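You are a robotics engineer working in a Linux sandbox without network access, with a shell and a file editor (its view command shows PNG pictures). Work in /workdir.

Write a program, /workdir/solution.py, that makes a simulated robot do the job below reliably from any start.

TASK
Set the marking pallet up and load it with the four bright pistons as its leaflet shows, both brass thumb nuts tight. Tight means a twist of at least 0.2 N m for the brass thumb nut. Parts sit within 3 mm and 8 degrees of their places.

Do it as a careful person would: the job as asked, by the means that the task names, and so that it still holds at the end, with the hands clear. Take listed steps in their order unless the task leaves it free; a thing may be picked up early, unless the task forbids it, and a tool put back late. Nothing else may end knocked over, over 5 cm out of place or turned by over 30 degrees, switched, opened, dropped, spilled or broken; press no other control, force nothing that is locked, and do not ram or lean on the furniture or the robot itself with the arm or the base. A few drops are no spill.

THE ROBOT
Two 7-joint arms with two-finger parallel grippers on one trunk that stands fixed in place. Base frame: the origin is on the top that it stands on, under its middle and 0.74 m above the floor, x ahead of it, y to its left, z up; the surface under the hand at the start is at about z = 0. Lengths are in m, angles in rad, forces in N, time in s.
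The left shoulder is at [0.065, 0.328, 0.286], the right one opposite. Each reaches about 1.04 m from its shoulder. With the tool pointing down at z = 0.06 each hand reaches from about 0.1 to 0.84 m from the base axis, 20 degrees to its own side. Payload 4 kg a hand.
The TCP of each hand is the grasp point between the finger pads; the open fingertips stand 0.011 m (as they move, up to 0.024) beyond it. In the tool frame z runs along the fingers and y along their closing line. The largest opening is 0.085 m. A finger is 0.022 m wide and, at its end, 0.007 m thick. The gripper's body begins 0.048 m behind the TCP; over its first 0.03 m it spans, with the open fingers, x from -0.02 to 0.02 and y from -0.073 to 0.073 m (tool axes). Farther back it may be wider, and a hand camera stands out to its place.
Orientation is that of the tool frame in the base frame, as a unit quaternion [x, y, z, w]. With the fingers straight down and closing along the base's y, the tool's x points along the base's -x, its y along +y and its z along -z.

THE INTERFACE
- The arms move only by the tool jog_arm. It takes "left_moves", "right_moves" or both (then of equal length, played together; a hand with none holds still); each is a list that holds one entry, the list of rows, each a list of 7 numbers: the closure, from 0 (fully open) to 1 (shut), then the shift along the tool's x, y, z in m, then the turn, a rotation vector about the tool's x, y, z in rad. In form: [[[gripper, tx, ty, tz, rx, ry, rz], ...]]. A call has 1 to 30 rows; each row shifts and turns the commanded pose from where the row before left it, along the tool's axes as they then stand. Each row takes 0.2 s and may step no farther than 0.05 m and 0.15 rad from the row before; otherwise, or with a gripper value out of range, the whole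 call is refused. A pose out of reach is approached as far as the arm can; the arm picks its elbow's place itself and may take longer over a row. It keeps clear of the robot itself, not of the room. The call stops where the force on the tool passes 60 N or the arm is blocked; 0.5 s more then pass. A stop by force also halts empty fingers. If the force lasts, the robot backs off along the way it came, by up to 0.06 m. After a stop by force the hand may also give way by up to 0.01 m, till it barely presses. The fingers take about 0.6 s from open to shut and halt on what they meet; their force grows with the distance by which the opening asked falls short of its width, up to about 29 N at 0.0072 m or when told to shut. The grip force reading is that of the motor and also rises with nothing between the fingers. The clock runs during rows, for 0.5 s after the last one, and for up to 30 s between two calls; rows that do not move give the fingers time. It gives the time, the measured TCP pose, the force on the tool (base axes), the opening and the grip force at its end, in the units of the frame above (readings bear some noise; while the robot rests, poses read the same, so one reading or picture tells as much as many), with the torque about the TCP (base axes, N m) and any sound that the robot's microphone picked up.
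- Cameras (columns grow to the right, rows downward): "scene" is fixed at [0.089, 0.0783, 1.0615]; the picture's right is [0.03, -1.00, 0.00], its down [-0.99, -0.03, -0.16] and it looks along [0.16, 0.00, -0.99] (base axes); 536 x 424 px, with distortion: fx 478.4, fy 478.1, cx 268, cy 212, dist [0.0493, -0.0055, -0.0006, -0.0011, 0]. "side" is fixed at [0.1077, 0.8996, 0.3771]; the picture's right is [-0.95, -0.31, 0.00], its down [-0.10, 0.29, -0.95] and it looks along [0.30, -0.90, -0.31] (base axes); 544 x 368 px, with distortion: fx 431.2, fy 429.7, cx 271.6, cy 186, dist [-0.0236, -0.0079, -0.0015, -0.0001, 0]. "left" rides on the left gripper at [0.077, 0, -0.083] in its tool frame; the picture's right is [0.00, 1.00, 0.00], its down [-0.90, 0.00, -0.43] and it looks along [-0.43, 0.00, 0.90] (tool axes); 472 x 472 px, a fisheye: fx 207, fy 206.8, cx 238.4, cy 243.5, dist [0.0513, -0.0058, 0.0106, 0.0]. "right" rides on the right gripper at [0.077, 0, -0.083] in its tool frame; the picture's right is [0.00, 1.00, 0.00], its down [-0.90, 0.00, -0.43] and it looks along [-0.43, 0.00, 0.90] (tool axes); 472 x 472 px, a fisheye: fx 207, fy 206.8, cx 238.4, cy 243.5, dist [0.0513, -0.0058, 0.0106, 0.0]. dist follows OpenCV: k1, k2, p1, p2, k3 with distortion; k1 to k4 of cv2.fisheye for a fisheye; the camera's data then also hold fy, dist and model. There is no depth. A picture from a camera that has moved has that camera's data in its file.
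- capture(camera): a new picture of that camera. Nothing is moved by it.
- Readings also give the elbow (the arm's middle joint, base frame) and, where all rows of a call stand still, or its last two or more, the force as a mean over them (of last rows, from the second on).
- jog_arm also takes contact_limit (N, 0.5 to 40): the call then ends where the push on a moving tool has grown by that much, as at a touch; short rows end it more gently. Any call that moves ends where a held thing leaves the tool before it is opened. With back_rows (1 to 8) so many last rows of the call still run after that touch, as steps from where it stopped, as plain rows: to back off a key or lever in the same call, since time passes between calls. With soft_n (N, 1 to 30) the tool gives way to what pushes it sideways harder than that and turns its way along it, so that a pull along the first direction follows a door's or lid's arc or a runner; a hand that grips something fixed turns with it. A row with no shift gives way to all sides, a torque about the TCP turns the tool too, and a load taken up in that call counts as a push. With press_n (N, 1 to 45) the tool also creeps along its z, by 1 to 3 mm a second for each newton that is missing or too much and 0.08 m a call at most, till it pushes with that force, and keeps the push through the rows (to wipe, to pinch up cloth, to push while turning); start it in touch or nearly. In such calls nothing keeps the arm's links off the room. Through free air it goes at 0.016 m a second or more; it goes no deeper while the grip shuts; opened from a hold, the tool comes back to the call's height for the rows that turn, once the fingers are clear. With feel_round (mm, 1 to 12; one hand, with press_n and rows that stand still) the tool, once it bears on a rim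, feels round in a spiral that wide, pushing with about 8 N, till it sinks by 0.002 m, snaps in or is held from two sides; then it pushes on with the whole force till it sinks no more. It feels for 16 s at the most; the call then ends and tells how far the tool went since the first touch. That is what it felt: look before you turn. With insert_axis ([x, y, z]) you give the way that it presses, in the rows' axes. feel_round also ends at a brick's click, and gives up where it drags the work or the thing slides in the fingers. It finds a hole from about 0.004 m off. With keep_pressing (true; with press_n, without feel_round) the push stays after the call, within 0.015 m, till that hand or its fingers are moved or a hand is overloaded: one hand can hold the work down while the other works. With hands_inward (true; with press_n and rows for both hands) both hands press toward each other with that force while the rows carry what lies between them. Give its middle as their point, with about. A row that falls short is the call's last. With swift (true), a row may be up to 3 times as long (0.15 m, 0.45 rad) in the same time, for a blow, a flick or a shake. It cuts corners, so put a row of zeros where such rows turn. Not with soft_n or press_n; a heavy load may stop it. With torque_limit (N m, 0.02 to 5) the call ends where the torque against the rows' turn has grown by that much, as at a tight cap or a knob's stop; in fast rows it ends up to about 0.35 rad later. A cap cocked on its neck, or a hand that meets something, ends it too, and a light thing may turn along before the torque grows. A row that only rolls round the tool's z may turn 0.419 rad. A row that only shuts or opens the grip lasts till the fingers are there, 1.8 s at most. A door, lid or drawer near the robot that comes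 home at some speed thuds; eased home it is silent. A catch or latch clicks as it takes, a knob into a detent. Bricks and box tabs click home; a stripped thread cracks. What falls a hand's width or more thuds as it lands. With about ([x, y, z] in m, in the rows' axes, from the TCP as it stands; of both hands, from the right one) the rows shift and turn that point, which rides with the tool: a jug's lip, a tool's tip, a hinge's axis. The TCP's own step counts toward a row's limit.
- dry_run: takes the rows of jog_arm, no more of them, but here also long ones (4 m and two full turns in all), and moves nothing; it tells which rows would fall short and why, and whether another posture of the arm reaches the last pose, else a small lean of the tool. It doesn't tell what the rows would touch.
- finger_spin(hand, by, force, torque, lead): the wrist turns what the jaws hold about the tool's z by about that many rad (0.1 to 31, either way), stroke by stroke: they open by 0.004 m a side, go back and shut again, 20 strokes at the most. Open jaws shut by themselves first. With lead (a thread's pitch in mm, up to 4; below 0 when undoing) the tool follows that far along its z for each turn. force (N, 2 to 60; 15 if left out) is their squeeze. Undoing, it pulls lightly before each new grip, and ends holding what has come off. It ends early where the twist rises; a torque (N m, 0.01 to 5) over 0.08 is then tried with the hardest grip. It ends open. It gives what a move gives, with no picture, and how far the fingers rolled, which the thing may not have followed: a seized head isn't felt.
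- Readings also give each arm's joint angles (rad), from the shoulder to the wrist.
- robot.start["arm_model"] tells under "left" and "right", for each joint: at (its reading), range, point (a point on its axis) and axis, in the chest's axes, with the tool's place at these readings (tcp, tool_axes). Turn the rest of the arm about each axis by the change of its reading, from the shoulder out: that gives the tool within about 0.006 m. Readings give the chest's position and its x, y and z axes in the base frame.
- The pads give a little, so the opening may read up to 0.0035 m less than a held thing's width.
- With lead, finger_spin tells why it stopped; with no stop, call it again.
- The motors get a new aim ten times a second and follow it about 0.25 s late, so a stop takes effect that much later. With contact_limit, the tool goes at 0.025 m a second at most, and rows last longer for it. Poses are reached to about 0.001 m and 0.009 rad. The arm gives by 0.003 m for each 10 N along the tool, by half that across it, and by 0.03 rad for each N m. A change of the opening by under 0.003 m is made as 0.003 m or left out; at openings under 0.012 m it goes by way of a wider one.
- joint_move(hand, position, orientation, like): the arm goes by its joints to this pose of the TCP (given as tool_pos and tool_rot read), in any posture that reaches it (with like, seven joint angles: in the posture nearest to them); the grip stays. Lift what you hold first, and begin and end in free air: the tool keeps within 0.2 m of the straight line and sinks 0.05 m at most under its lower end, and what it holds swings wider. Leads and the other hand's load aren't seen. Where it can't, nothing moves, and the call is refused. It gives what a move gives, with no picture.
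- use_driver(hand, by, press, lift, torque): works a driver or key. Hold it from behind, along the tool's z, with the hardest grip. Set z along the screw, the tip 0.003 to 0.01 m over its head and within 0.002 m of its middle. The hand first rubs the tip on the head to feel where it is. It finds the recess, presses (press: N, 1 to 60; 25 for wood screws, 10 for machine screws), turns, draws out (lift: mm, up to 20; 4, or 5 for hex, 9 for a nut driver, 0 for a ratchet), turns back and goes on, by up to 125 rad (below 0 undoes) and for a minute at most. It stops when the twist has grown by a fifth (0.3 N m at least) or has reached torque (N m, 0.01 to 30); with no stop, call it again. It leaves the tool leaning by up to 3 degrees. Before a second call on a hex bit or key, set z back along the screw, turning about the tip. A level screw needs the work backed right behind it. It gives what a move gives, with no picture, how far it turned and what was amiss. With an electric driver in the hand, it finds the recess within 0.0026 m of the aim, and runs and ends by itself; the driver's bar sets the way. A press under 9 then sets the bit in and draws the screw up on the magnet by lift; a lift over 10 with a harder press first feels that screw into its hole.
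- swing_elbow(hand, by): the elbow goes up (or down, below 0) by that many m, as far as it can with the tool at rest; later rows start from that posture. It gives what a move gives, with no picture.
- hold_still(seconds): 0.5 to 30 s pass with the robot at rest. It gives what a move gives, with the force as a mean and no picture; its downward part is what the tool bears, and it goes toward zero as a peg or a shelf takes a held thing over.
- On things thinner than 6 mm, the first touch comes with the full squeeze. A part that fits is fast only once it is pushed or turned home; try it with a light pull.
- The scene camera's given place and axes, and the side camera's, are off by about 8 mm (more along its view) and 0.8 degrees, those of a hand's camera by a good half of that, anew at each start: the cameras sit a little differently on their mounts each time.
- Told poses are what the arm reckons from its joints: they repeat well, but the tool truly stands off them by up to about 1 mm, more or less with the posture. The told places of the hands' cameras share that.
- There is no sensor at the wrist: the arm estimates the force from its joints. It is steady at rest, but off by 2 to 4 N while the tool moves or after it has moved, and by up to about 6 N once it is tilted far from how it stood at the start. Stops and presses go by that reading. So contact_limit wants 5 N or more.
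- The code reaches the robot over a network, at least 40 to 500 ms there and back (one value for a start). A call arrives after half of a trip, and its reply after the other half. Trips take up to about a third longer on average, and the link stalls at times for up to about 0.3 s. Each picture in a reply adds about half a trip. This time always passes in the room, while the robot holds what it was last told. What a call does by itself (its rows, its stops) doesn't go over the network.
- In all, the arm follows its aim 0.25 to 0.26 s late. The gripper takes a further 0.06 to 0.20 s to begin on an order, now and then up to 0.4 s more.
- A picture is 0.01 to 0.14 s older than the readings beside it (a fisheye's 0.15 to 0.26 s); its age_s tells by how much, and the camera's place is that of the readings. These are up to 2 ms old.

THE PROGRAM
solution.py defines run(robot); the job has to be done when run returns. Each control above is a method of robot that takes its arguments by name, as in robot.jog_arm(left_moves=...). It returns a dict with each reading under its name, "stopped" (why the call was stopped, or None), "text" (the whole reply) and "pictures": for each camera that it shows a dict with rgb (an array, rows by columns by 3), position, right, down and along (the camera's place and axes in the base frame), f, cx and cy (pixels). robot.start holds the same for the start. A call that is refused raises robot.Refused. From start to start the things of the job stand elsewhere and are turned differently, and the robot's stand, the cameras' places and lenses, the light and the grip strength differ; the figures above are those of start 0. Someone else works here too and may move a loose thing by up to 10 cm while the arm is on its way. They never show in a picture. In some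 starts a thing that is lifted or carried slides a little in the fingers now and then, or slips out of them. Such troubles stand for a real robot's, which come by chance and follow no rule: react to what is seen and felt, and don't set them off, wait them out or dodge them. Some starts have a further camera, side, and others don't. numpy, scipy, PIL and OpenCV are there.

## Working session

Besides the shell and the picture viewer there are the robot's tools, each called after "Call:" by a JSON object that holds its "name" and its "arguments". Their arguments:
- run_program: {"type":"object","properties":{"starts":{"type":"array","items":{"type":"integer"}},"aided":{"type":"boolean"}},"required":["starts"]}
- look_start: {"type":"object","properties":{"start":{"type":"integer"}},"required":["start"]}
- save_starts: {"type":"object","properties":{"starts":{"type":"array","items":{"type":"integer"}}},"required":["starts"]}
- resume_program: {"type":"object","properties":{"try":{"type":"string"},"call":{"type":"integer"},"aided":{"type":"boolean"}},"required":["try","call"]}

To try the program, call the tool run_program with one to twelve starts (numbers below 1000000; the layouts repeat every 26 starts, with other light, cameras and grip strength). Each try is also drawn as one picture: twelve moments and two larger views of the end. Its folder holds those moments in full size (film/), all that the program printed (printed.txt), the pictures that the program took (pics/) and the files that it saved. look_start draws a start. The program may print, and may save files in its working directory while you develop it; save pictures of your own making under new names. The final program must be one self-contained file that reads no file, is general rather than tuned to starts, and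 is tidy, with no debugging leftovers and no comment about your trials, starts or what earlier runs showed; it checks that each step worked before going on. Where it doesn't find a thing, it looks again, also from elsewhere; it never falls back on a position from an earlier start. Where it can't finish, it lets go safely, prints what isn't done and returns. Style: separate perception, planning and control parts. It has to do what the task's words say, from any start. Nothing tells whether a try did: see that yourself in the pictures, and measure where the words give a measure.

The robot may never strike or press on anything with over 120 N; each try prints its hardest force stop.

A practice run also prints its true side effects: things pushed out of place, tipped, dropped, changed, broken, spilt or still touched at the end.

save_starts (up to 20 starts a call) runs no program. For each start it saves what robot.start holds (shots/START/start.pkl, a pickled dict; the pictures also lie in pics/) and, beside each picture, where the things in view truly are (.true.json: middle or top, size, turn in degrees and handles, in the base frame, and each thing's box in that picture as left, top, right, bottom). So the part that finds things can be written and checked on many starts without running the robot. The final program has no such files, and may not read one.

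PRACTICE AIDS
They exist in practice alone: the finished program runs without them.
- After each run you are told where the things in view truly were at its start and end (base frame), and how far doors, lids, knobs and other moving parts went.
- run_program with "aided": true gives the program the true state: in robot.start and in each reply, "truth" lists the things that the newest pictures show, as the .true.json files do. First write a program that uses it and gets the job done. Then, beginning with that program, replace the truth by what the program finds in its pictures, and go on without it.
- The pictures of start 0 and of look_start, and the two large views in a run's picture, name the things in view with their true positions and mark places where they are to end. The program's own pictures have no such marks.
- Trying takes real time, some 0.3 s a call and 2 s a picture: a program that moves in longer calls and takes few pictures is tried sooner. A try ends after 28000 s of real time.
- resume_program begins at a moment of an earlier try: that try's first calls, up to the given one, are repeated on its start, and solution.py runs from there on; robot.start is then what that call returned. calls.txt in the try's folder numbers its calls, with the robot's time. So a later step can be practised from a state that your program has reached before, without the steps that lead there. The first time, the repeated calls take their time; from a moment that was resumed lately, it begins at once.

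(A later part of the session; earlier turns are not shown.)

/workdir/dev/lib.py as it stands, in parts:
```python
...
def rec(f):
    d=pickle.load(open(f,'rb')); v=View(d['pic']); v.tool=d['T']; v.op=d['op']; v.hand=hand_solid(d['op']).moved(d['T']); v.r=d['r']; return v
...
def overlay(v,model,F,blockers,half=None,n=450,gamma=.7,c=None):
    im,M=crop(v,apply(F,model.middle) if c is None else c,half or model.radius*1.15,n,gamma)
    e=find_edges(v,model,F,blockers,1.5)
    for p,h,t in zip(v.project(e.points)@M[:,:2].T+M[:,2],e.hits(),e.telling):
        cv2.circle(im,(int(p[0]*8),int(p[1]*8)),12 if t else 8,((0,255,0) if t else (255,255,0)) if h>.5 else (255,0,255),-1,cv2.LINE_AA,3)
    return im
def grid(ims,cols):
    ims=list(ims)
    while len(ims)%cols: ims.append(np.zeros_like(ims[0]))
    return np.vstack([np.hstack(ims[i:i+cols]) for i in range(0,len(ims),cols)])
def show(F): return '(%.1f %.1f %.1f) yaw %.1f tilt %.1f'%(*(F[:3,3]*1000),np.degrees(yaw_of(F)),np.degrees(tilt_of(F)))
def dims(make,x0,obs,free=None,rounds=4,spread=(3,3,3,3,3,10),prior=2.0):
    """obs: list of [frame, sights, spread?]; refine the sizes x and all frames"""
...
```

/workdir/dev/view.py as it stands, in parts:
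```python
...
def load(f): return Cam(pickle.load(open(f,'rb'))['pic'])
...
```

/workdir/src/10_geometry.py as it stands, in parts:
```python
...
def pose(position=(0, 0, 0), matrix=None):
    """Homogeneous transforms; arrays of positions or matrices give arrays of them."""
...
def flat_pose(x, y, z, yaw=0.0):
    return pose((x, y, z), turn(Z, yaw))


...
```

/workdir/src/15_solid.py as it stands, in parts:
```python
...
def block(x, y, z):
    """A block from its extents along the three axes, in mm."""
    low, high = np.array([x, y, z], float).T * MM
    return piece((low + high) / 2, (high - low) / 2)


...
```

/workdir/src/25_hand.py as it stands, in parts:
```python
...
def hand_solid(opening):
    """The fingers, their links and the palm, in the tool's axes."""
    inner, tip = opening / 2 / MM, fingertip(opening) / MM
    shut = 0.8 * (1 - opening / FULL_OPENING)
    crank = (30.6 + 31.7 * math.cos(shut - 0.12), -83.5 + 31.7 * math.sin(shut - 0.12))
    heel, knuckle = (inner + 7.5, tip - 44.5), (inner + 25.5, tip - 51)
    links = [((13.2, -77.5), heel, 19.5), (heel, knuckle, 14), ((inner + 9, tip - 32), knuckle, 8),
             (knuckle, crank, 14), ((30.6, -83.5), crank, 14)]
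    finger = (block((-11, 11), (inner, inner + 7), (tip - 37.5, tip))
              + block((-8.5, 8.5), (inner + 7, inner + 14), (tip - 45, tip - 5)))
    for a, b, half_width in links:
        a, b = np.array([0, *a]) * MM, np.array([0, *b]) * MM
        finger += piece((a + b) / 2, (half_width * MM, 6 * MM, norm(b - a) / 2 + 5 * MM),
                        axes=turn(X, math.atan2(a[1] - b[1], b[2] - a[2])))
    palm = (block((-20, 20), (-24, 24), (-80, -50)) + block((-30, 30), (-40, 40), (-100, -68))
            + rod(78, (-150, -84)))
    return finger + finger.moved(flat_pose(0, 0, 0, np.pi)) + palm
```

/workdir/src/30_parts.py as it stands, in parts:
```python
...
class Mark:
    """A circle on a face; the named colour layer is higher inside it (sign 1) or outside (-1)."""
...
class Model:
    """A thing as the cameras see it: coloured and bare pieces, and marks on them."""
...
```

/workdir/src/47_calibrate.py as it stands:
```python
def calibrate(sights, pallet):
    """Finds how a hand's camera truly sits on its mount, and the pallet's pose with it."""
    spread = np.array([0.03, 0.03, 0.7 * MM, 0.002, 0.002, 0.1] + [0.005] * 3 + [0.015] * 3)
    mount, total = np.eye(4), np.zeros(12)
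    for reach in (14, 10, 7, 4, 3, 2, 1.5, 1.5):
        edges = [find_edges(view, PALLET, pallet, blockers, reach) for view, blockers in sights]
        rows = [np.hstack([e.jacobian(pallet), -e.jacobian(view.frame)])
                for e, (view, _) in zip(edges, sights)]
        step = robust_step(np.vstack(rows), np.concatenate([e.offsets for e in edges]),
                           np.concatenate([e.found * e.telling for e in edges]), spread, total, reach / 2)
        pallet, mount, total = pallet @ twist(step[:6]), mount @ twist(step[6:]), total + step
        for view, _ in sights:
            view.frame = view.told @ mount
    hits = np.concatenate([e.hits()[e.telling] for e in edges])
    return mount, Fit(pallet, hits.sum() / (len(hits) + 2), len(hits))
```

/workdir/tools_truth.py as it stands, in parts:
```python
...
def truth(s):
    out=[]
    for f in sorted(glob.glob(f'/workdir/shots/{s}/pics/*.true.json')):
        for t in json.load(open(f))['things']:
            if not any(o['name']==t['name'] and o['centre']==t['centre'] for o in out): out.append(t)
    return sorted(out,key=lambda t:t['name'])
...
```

View /workdir/tmp/a.png

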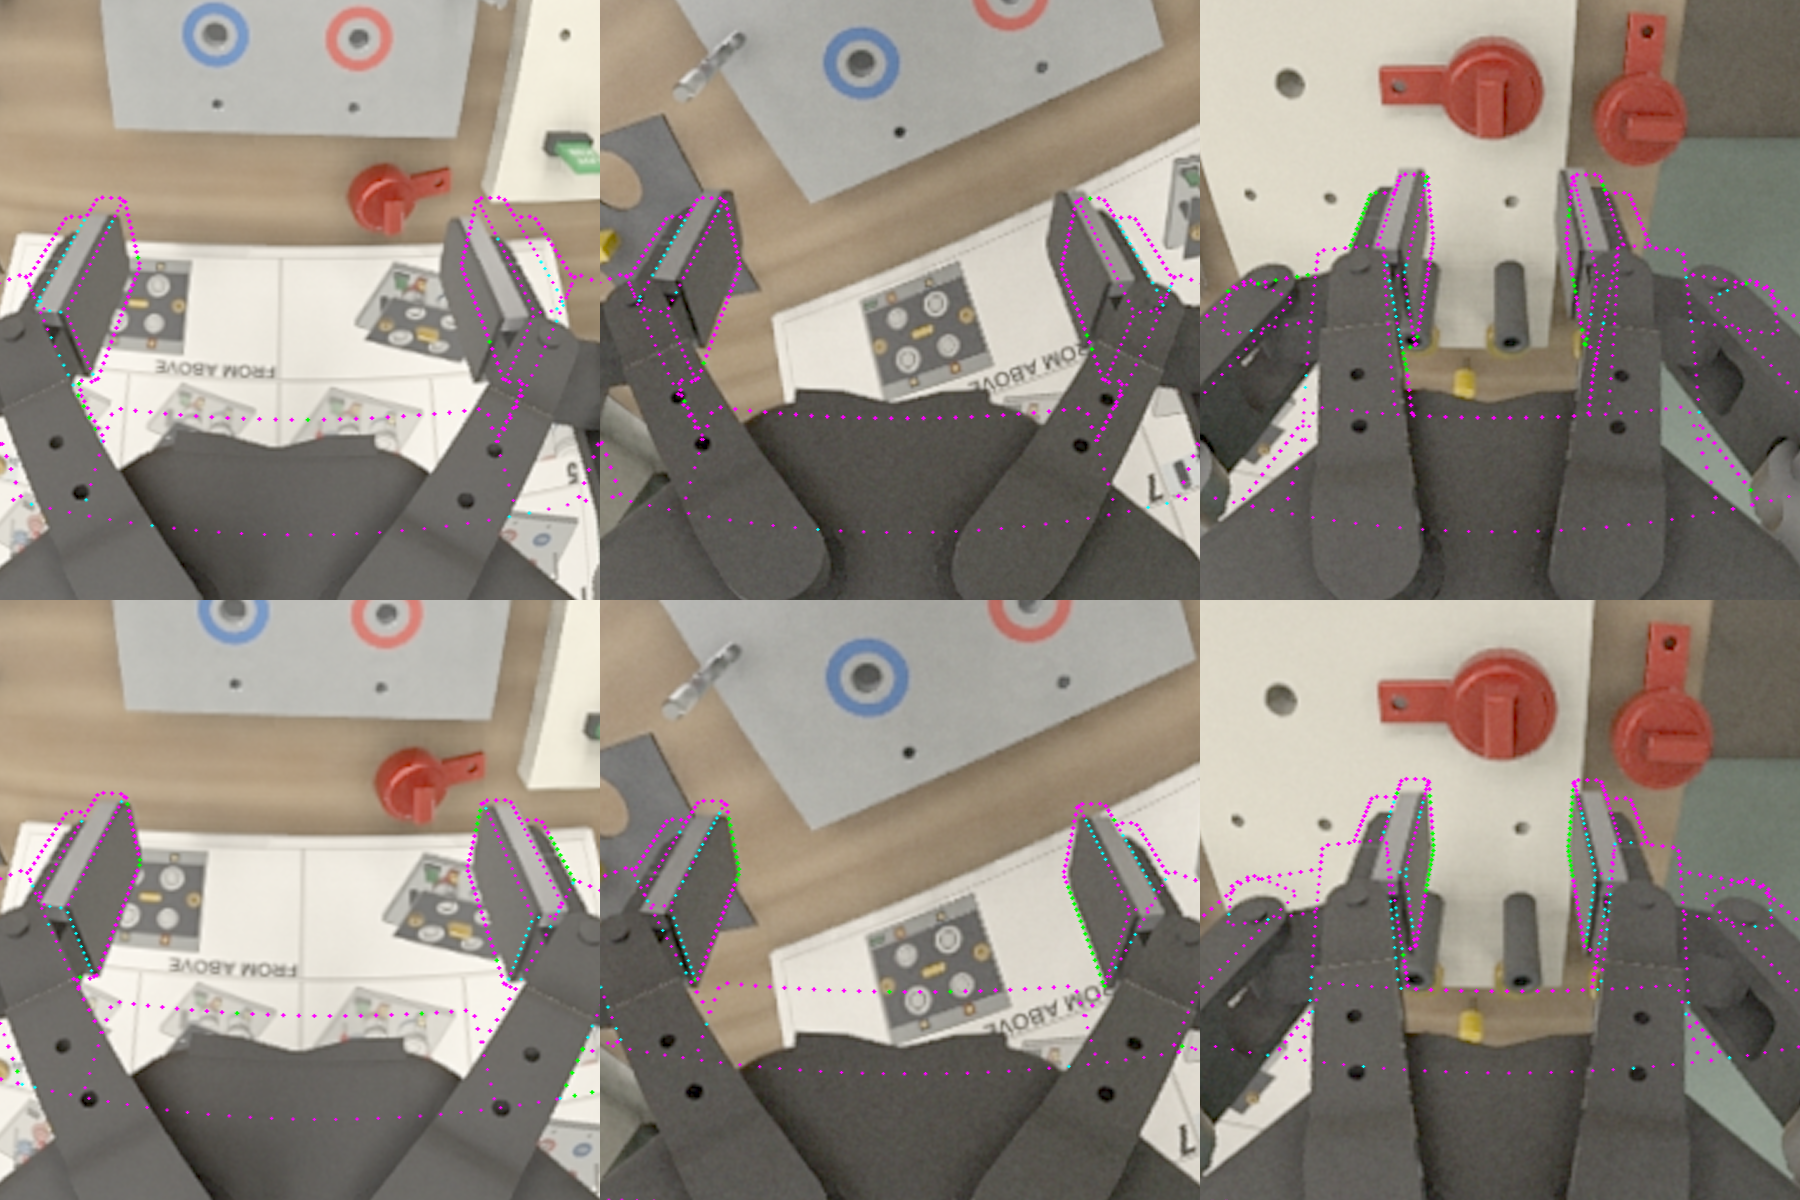

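```bash
cd /workdir; sed -i 's/block((-20, 20), (-24, 24), (-80, -50))/block((-20, 20), (-24, 24), (-80, -57))/; s/(-40, 40), (-100, -68))/(-40, 40), (-100, -72))/' src/25_hand.py; sed -i 's/0.03, 0.03, 0.7 \* MM, 0.002, 0.002, 0.1/0.03, 0.03, 0.02 * MM, 0.001, 0.001, 0.1/' src/47_calibrate.py
cat > tmp/v3.py <<'E'
exec(open('dev/lib.py').read())
V=[rec(f'runs/007_start10/palL_{k}.pkl') for k in range(3)]
mount,f=calibrate([(v,v.hand) for v in V],flat_pose(.379+.006,.355-.004,.018,np.radians(-95))); print(mount[:3,3]*1000,show(f.frame))
pickle.dump((mount,f.frame),open('tmp/cal10L.pkl','wb'))
def S(*names):
    out=[]
    for n in names:
        v=rec(f'runs/007_start10/{n}.pkl'); v.frame=v.told@mount; out.append((v,v.hand))
    return out
ims=[]
def run(name,make,x0,obs,free=None,n=2):
    print(name); x=dims(make,x0,obs,free,5); m=make(x)
    for o in obs: print('  ',show(o[0]))
    for o in obs:
        for v,b in o[1][:n]: ims.append(overlay(v,m,o[0],b,n=360))
def spig(col):
    def make(p):
        D,h,d2,h2,bl,bt,top,tw,tl,th,hd=p
        return Model(col,rod(D,(0,h))+rod(d2,(h,h2))+block((-bl/2,bl/2),(-bt/2,bt/2),(h2,top))+block((-tw/2,tw/2),(-tl,-15),(0,th)),marks=[Mark(hd,(0,-42,th),col,-1)],spacing=1.5)
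    return make
sp=(3,3,3,2,2,10)
run('red',spig('red'),[44,14,38,17,27,12.4,30,18,52,5,7],[[flat_pose(.325,.6605,.02,0),S('red_hover','red_open','sleeve_hover','sleeve_open','kit_0'),(3,3,.01,1,1,10)],[flat_pose(.325,.6605,.1,0),S('red_held'),(1,1,1,1,1,1)]])
t=[t for t in __import__('tools_truth').truth(10) if t['name']=='blue spigot']; print(t)
def nut(p): return Model('yellow',rod(p[0],(p[1],p[2])),marks=[Mark(p[3],(0,0,p[2]))],spacing=1.5)
K=S('kit_1','kit_2','kit_3','kit_0','pin_hover','pin_open')
run('nut',nut,[26,4,14,8],[[flat_pose(.489,.671,.02),K,(3,3,.01,.1,.1,0)],[flat_pose(.489,.613,.02),K,(3,3,.01,.1,.1,0)]],n=1)
def key(p): return Model('green',block((-p[0]/2,p[0]/2),(-p[1]/2,p[1]/2),(11,p[2])),block((-p[3]/2,p[3]/2),(-p[4]/2,p[4]/2),(0,p[5])),spacing=1.5)
run('key',key,[24,5,36,30,12,11],[[flat_pose(.463,.540,.02,-np.pi/2),K[:4],(3,3,.01,1,1,5)]],n=4)
def sl(p): return Model('shade',rod(p[0],(0,p[1])),marks=[Mark(p[2],(0,0,p[1]))],spacing=1.5)
run('sleeve',sl,[17.5,53,10],[[flat_pose(.438,.670,.02),K+S('sleeve_hover'),(3,3,.01,1,1,0)]],n=1)
def pin(p): return Model('yellow',rod(p[0],(p[1],p[2])),rod(6,(-14,p[1])),spacing=1.5)
run('pin',pin,[14,0,18],[[flat_pose(.502,.720,.014),K,(3,3,.01,1,1,0)]],n=1)
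def pis(p): return Model('grey',rod(p[0],(p[1]-4,p[1])),rod(p[0],(0,p[1]-4)),marks=[Mark(p[2],(0,0,p[1])),Mark(p[3],(0,p[5],p[4]),normal=Y),Mark(p[3],(0,-p[5],p[4]),normal=-Y)],spacing=1.5)
print([t for t in __import__('tools_truth').truth(10) if 'piston' in t['name']])
run('wide',pis,[52,46,28,14,19,24],[[flat_pose(.206,.029,0,np.radians(-15)),S('wide_hover','wide_open'),(3,3,.01,1,1,10)]])
run('narrow',pis,[44,39,24,12,16,20],[[flat_pose(.272,.136,0,np.radians(-14)),S('narrow_hover','narrow_open'),(3,3,.01,1,1,10)]])
cv2.imwrite('tmp/a.png',grid(ims,5))
E
PYTHONPATH=. python tmp/v3.py
```

```text
Traceback (most recent call last):
  File "/workdir/tmp/v3.py", line 1, in <module>
    exec(open('dev/lib.py').read())
    ~~~~^^^^^^^^^^^^^^^^^^^^^^^^^^^
  File "<string>", line 2, in <module>
  File "/workdir/src/00_head.py", line 11, in <module>
    import cv2
ModuleNotFoundError: No module named 'cv2'
```

View /workdir/tmp/a.png

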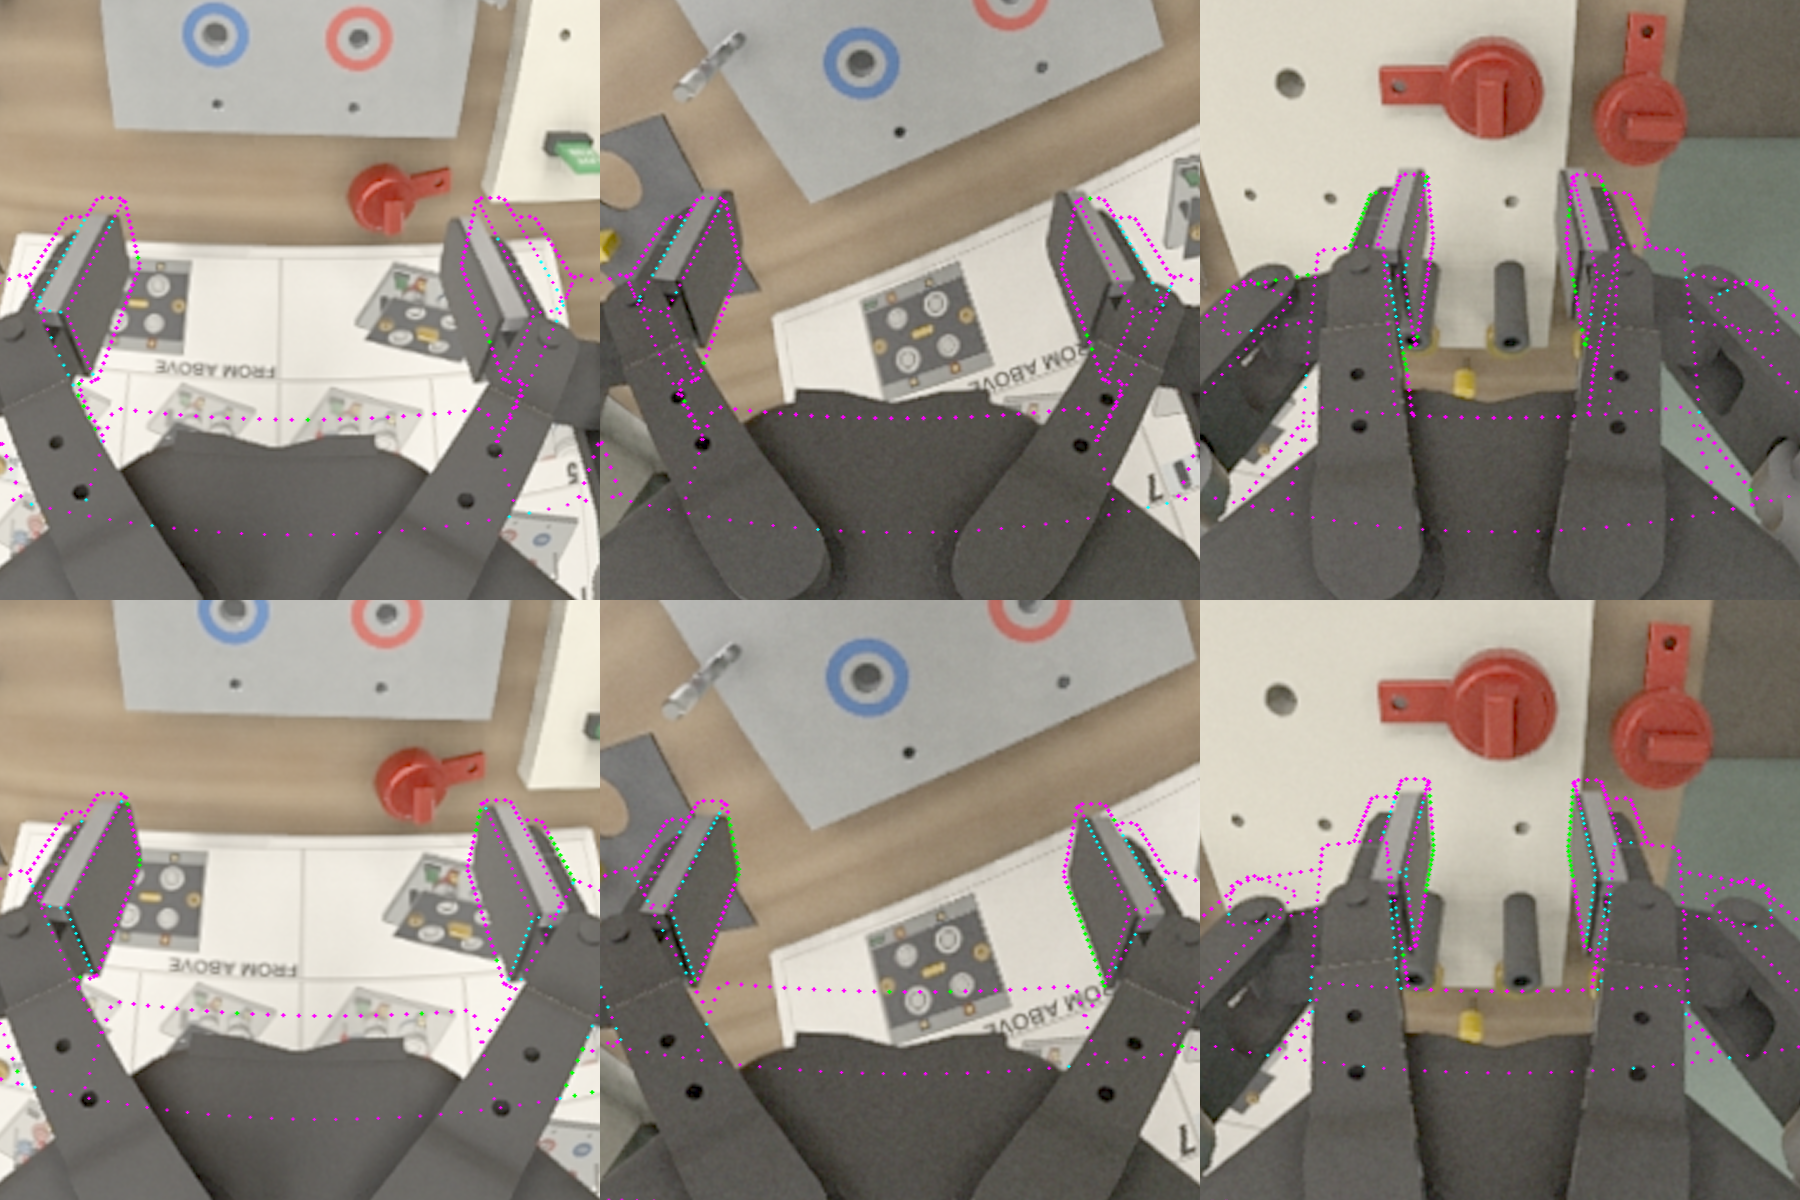

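```bash
cd /workdir; sed -i '1a sys.path.insert(0,"/workdir"); from tools_truth import truth,start' dev/lib.py; python tmp/v3.py 2>&1 | cut -c1-330
```

```text
[  1.233   3.918 -10.646] (379.3 354.9 18.0) yaw -93.1 tilt 0.0
red
dims [44.83 13.01 37.   16.89 23.53 12.92 30.51 17.45 51.49  5.86  5.35] 
  sd [0.04 0.05 0.04 0.06 0.09 0.06 0.07 0.06 0.07 0.08 0.17] res 0.373
   (325.1 660.4 20.0) yaw 0.2 tilt 0.3
   (326.5 660.6 99.1) yaw -0.5 tilt 1.2
[{'name': 'blue spigot', 'centre': [0.152, 0.417, 0.017], 'size': [0.053, 0.078, 0.034], 'yaw': 65.0, 'tilt': 0, 'foot_top_z': [0.0, 0.034], 'box': [185, 58, 217, 96]}, {'name': 'blue spigot', 'centre': [0.112, 0.661, 0.017], 'size': [0.053, 0.078, 0.034], 'yaw': -60.0, 'tilt': 0, 'foot_top_z': [0.0, 0.034], 'box': [305, 46, 339
nut
dims [26.71  5.12 16.25  8.31] 
  sd [0.03 0.08 0.04 0.07] res 0.44
   (487.0 669.4 20.0) yaw -0.0 tilt 0.2
   (486.7 613.4 20.0) yaw 0.0 tilt 0.4
key
dims [23.42  6.89 38.69 29.84 12.97 12.87] 
  sd [0.11 0.06 0.1  0.12 0.06 0.12] res 0.376
   (460.8 542.7 20.0) yaw -90.1 tilt 0.5
sleeve
dims [17.79 53.17  8.99] 
  sd [0.02 0.04 0.06] res 0.473
   (438.7 669.7 20.0) yaw 0.0 tilt 0.3
pin
dims [13.77  2.05 17.54] 
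  sd [0.06 0.16 0.11] res 0.293
   (503.8 719.6 14.0) yaw 0.0 tilt 1.3
[{'name': 'narrow bright piston', 'centre': [0.272, 0.136, 0.02], 'size': [0.044, 0.044, 0.039], 'yaw': -104.0, 'tilt': 0, 'foot_top_z': [0.0, 0.039], 'box': [69, 134, 98, 161]}, {'name': 'narrow bright piston', 'centre': [0.217, 0.298, 0.02], 'size': [0.044, 0.044, 0.039], 'yaw': 83.0, 'tilt': 0, 'foot_top_z': [0.0, 0.039], 'bo
wide
dims [50.09 48.2  27.38 14.   19.   24.  ] 
  sd [0.09 0.16 0.1  2.   2.   2.  ] res 0.348
   (208.1 28.5 0.0) yaw -17.0 tilt 1.4
narrow
dims [42.51 40.17 22.65 12.   16.   20.  ] 
  sd [0.08 0.16 0.11 2.   2.   2.  ] res 0.304
   (272.9 136.2 0.0) yaw -17.6 tilt 1.9
```

```bash
cd /workdir; sed -i "s/for k in range(3)\]/for k in range(4)]+[rec(f'runs\/007_start10\/{n}.pkl') for n in ('kit_2','kit_3','kit_1')]/; s/np.radians(-15)/np.radians(-15+90)/; s/np.radians(-14)/np.radians(-14+90)/" tmp/v3.py; python tmp/v3.py 2>&1 | grep -v "^\[{"
```

```text
[  0.879   3.638 -10.754] (379.4 354.9 18.0) yaw -92.8 tilt 0.0
red
dims [44.69 13.32 37.83 16.92 23.93 13.01 31.01 17.46 51.12  5.71  6.15] 
  sd [0.04 0.05 0.04 0.06 0.08 0.06 0.07 0.06 0.07 0.08 0.18] res 0.317
   (325.4 659.7 20.0) yaw -0.2 tilt 0.6
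   (326.0 660.6 99.9) yaw -0.2 tilt 1.5
nut
dims [26.81  5.7  16.3   8.31] 
  sd [0.03 0.08 0.04 0.07] res 0.401
   (486.7 669.4 20.0) yaw -0.0 tilt 0.3
   (486.6 613.6 20.0) yaw 0.0 tilt 0.5
key
dims [23.16  6.95 38.84 30.06 12.8  12.86] 
  sd [0.1  0.06 0.1  0.12 0.06 0.12] res 0.328
   (460.9 542.6 20.0) yaw -89.8 tilt 0.5
sleeve
dims [17.69 53.13  9.17] 
  sd [0.02 0.04 0.06] res 0.302
   (438.7 669.6 20.0) yaw 0.0 tilt 0.0
pin
dims [13.63  1.95 17.72] 
  sd [0.06 0.16 0.11] res 0.225
   (503.1 719.7 14.0) yaw 0.0 tilt 1.2
wide
dims [50.13 48.21 27.43 14.   19.   24.  ] 
  sd [0.09 0.15 0.1  2.   2.   2.  ] res 0.345
   (208.2 28.7 0.0) yaw 72.9 tilt 1.4
narrow
dims [42.5  40.18 22.57 12.   16.   20.  ] 
  sd [0.08 0.16 0.11 2.   2.   2.  ] res 0.314
   (273.0 136.3 0.0) yaw 73.0 tilt 2.1
```

View /workdir/tmp/a.png

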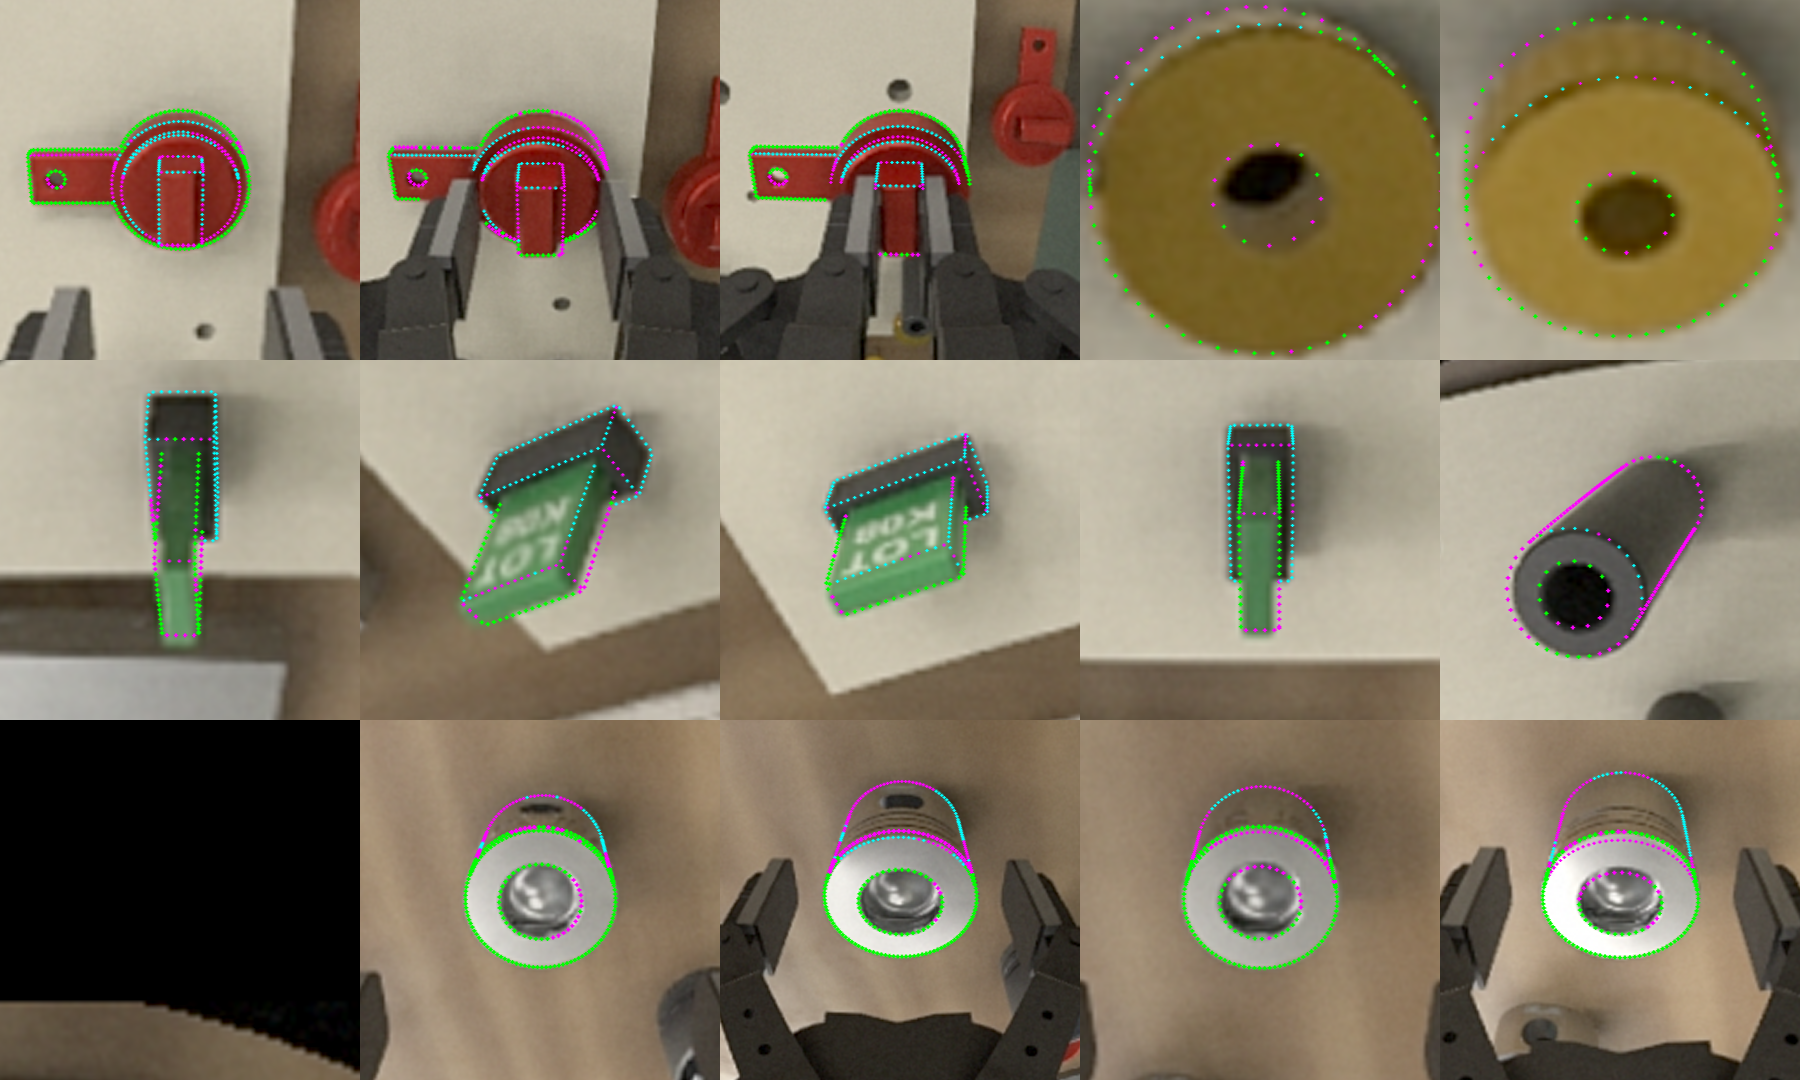

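```bash
cd /workdir; cat tmp/leaf.py; ls runs/004_start0 | head -30; cat dev/e1.py
```

```text
import sys; sys.path.insert(0,'dev')
from base import *
b = np.array([0.535, 0, 0.005]); t = np.array([0.70, 0, 0.266]); up=(t-b)/np.linalg.norm(t-b)
for i, v in enumerate([0.74, 0.45, 0.2]):
    ys = [0.21, 0.11, 0.01, -0.09]
    if i == 1: ys = ys[::-1]
    if i == 2: ys = [0.165, -0.04]
    out=[]
    for j, y in enumerate(ys):
        C=Cam(pickle.load(open(f'runs/004_start0/leaf_{i}_{j}.pkl','rb'))['pic'])
        c = b + (t - b)*v + [0, y, 0]
        g=np.linspace(-.06,.06,900)
        U,V=np.meshgrid(g,g)
        P=c+U[...,None]*np.array([0,-1,0])-V[...,None]*up
        uv=C.project(P).astype(np.float32)
        out.append(cv2.remap(C.rgb,uv[...,0],uv[...,1],cv2.INTER_CUBIC)[...,::-1])
    if i==1: out=out[::-1]
    for k in range(0,len(out),2): cv2.imwrite(f'tmp/leaf{i}{k}.png',np.hstack(out[k:k+2]))
calls.txt
film
film.png
leaf_0_0.pkl
leaf_0_1.pkl
leaf_0_2.pkl
leaf_0_3.pkl
leaf_1_0.pkl
leaf_1_1.pkl
leaf_1_2.pkl
leaf_1_3.pkl
leaf_2_0.pkl
leaf_2_1.pkl
pics
printed.txt
solution.py
def run(robot):
    import os,sys
    print(os.getcwd(), sys.version, [m for m in dir(robot)])
    a = Arm(robot, 'right')
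    R = Ry(-math.radians(70)) @ DOWN
    n = np.array([-0.845, 0, 0.535]); b = np.array([0.535, 0, 0.005]); t = np.array([0.70, 0, 0.266])
    r = a.go([0.45, 0.0, 0.33], R)
    print(r['text'])
    for i, v in enumerate([0.74, 0.45, 0.2]):
        ys = [0.21, 0.11, 0.01, -0.09]
        if i == 1: ys = ys[::-1]
        if i == 2: ys = [0.165, -0.04]
        for j, y in enumerate(ys):
            c = b + (t - b)*v + [0, y, 0] + n*0.105
            p = c - R @ np.array([0.077, 0, -0.083])
            a.go(p, R, hold=1)
            a.look('leaf_%d_%d' % (i, j))
    a.go([0.45, 0.0, 0.33], R)
```

View /workdir/tmp/leaf02.png

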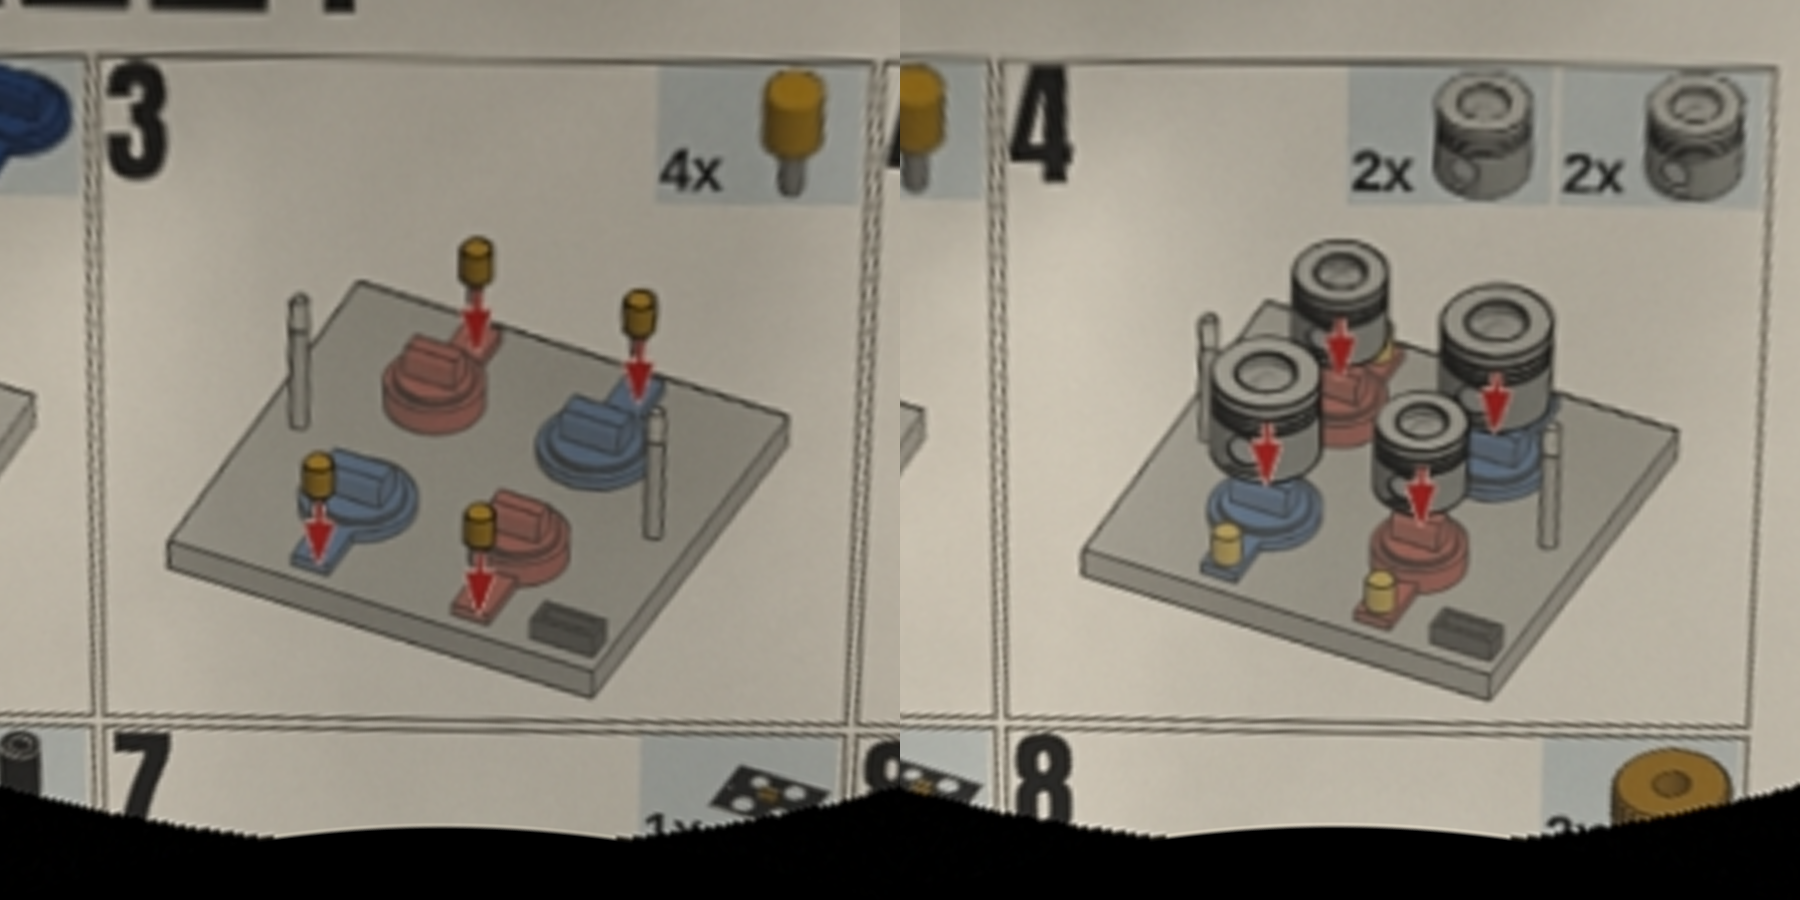

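```bash
cd /workdir; cat > tmp/v4.py <<'E'
exec(open('dev/lib.py').read())
mount,_=pickle.load(open('tmp/cal10L.pkl','rb')); mount2,_=pickle.load(open('tmp/cal0R.pkl','rb'))
W=[rec(f'runs/006_start0/palR_{k}.pkl') for k in range(7)]
mount2,f2=calibrate([(v,v.hand) for v in W],flat_pose(.34,.066,.018,np.radians(-91))); pickle.dump((mount2,f2.frame),open('tmp/cal0R.pkl','wb'))
def S(d,mo,*names):
    out=[]
    for n in names:
        v=rec(f'runs/{d}/{n}.pkl'); v.frame=v.told@mo; out.append((v,v.hand))
    return out
ims=[]
def run(name,make,x0,obs,free=None,n=2):
    print(name); x=dims(make,x0,obs,free,6); m=make(x)
    for o in obs: print('  ',show(o[0]))
    for o in obs:
        for v,b in o[1][:n]: ims.append(overlay(v,m,o[0],b,n=450))
    return x
def mask(p):
    t,big,small,hd,hl,ht,top=p
    mk=[Mark(big if x*y>0 else small,(x,y,t),'slate',-1,spacing=3) for x,y in SEATS]+[Mark(hd,(x,0,t),'slate',-1) for x in STUDS]
    return Model('slate',block((-102,102),(-72,72),(0,t)),block((-hl/2,hl/2),(-ht/2,ht/2),(t,top)),mk,spacing=3)
run('mask',mask,[3,44,36,10,40,12,25],[[flat_pose(.457,.0,0,0),[],(3,3,.01,.1,.1,5)]][:0]+[[flat_pose(.434,.077,0,np.radians(-103)),S('007_start10',mount,'palL_0','palL_1','palL_3','wide_hover','narrow_hover'),(3,3,.01,.1,.1,5)],[flat_pose(.493,-.264,0,np.radians(-175)),S('006_start0',mount2,'mask0','palR_0','palR_6'),(3,3,.01,.1,.1,5)]],n=2)
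def spig(col):
    def make(p):
        D,h,d2,h2,bl,bt,top,tw,tl,th,hd=p
        return Model(col,rod(D,(0,h))+rod(d2,(h,h2))+block((-bl/2,bl/2),(-bt/2,bt/2),(h2,top))+block((-tw/2,tw/2),(-tl,-15),(0,th)),marks=[Mark(hd,(0,-42,th),col,-1)],spacing=1.5)
    return make
c=lambda x,y,a:flat_pose(x,y,.010,np.radians(a))@pose((0,.013,0))
run('blue',spig('blue'),[52,6,45,10,28,14.8,24,18,52,5,7],[[c(.152,.417,65),S('007_start10',mount,'palL_0','palL_3','palL_2','palL_1'),(3,3,.01,1,1,10)],[c(.144,.119,-123),S('006_start0',mount2,'palR_6','palR_2','palR_4','palR_1'),(3,3,.01,1,1,10)]],n=2)
for n in ('blue_hover','blue_open','blue_held'): ims.append(cv2.resize(rec(f'runs/007_start10/{n}.pkl').rgb[...,::-1].astype(np.uint8),(450,450)))
ims.append(cv2.resize(rec(f'runs/006_start0/mask1.pkl').rgb[...,::-1].astype(np.uint8),(450,450)))
cv2.imwrite('tmp/a.png',grid(ims,4))
E
python tmp/v4.py
```

```text
mask
dims [ 2.66 43.58 35.41  7.17 39.3  10.53 24.95] 
  sd [0.03 0.07 0.08 0.15 0.13 0.09 0.09] res 0.369
   (434.2 76.3 0.1) yaw -103.3 tilt 0.8
   (493.9 -263.9 0.0) yaw -174.7 tilt 1.1
blue
dims [53.23  5.95 44.77 10.01 29.14 11.67 24.09 17.14 50.7   5.5   7.  ] 
  sd [0.08 0.09 0.08 0.09 0.1  0.13 0.1  0.1  0.15 0.15 2.  ] res 0.171
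   (141.7 421.9 10.0) yaw 65.3 tilt 0.2
   (152.8 110.1 10.0) yaw -121.5 tilt 0.5
```

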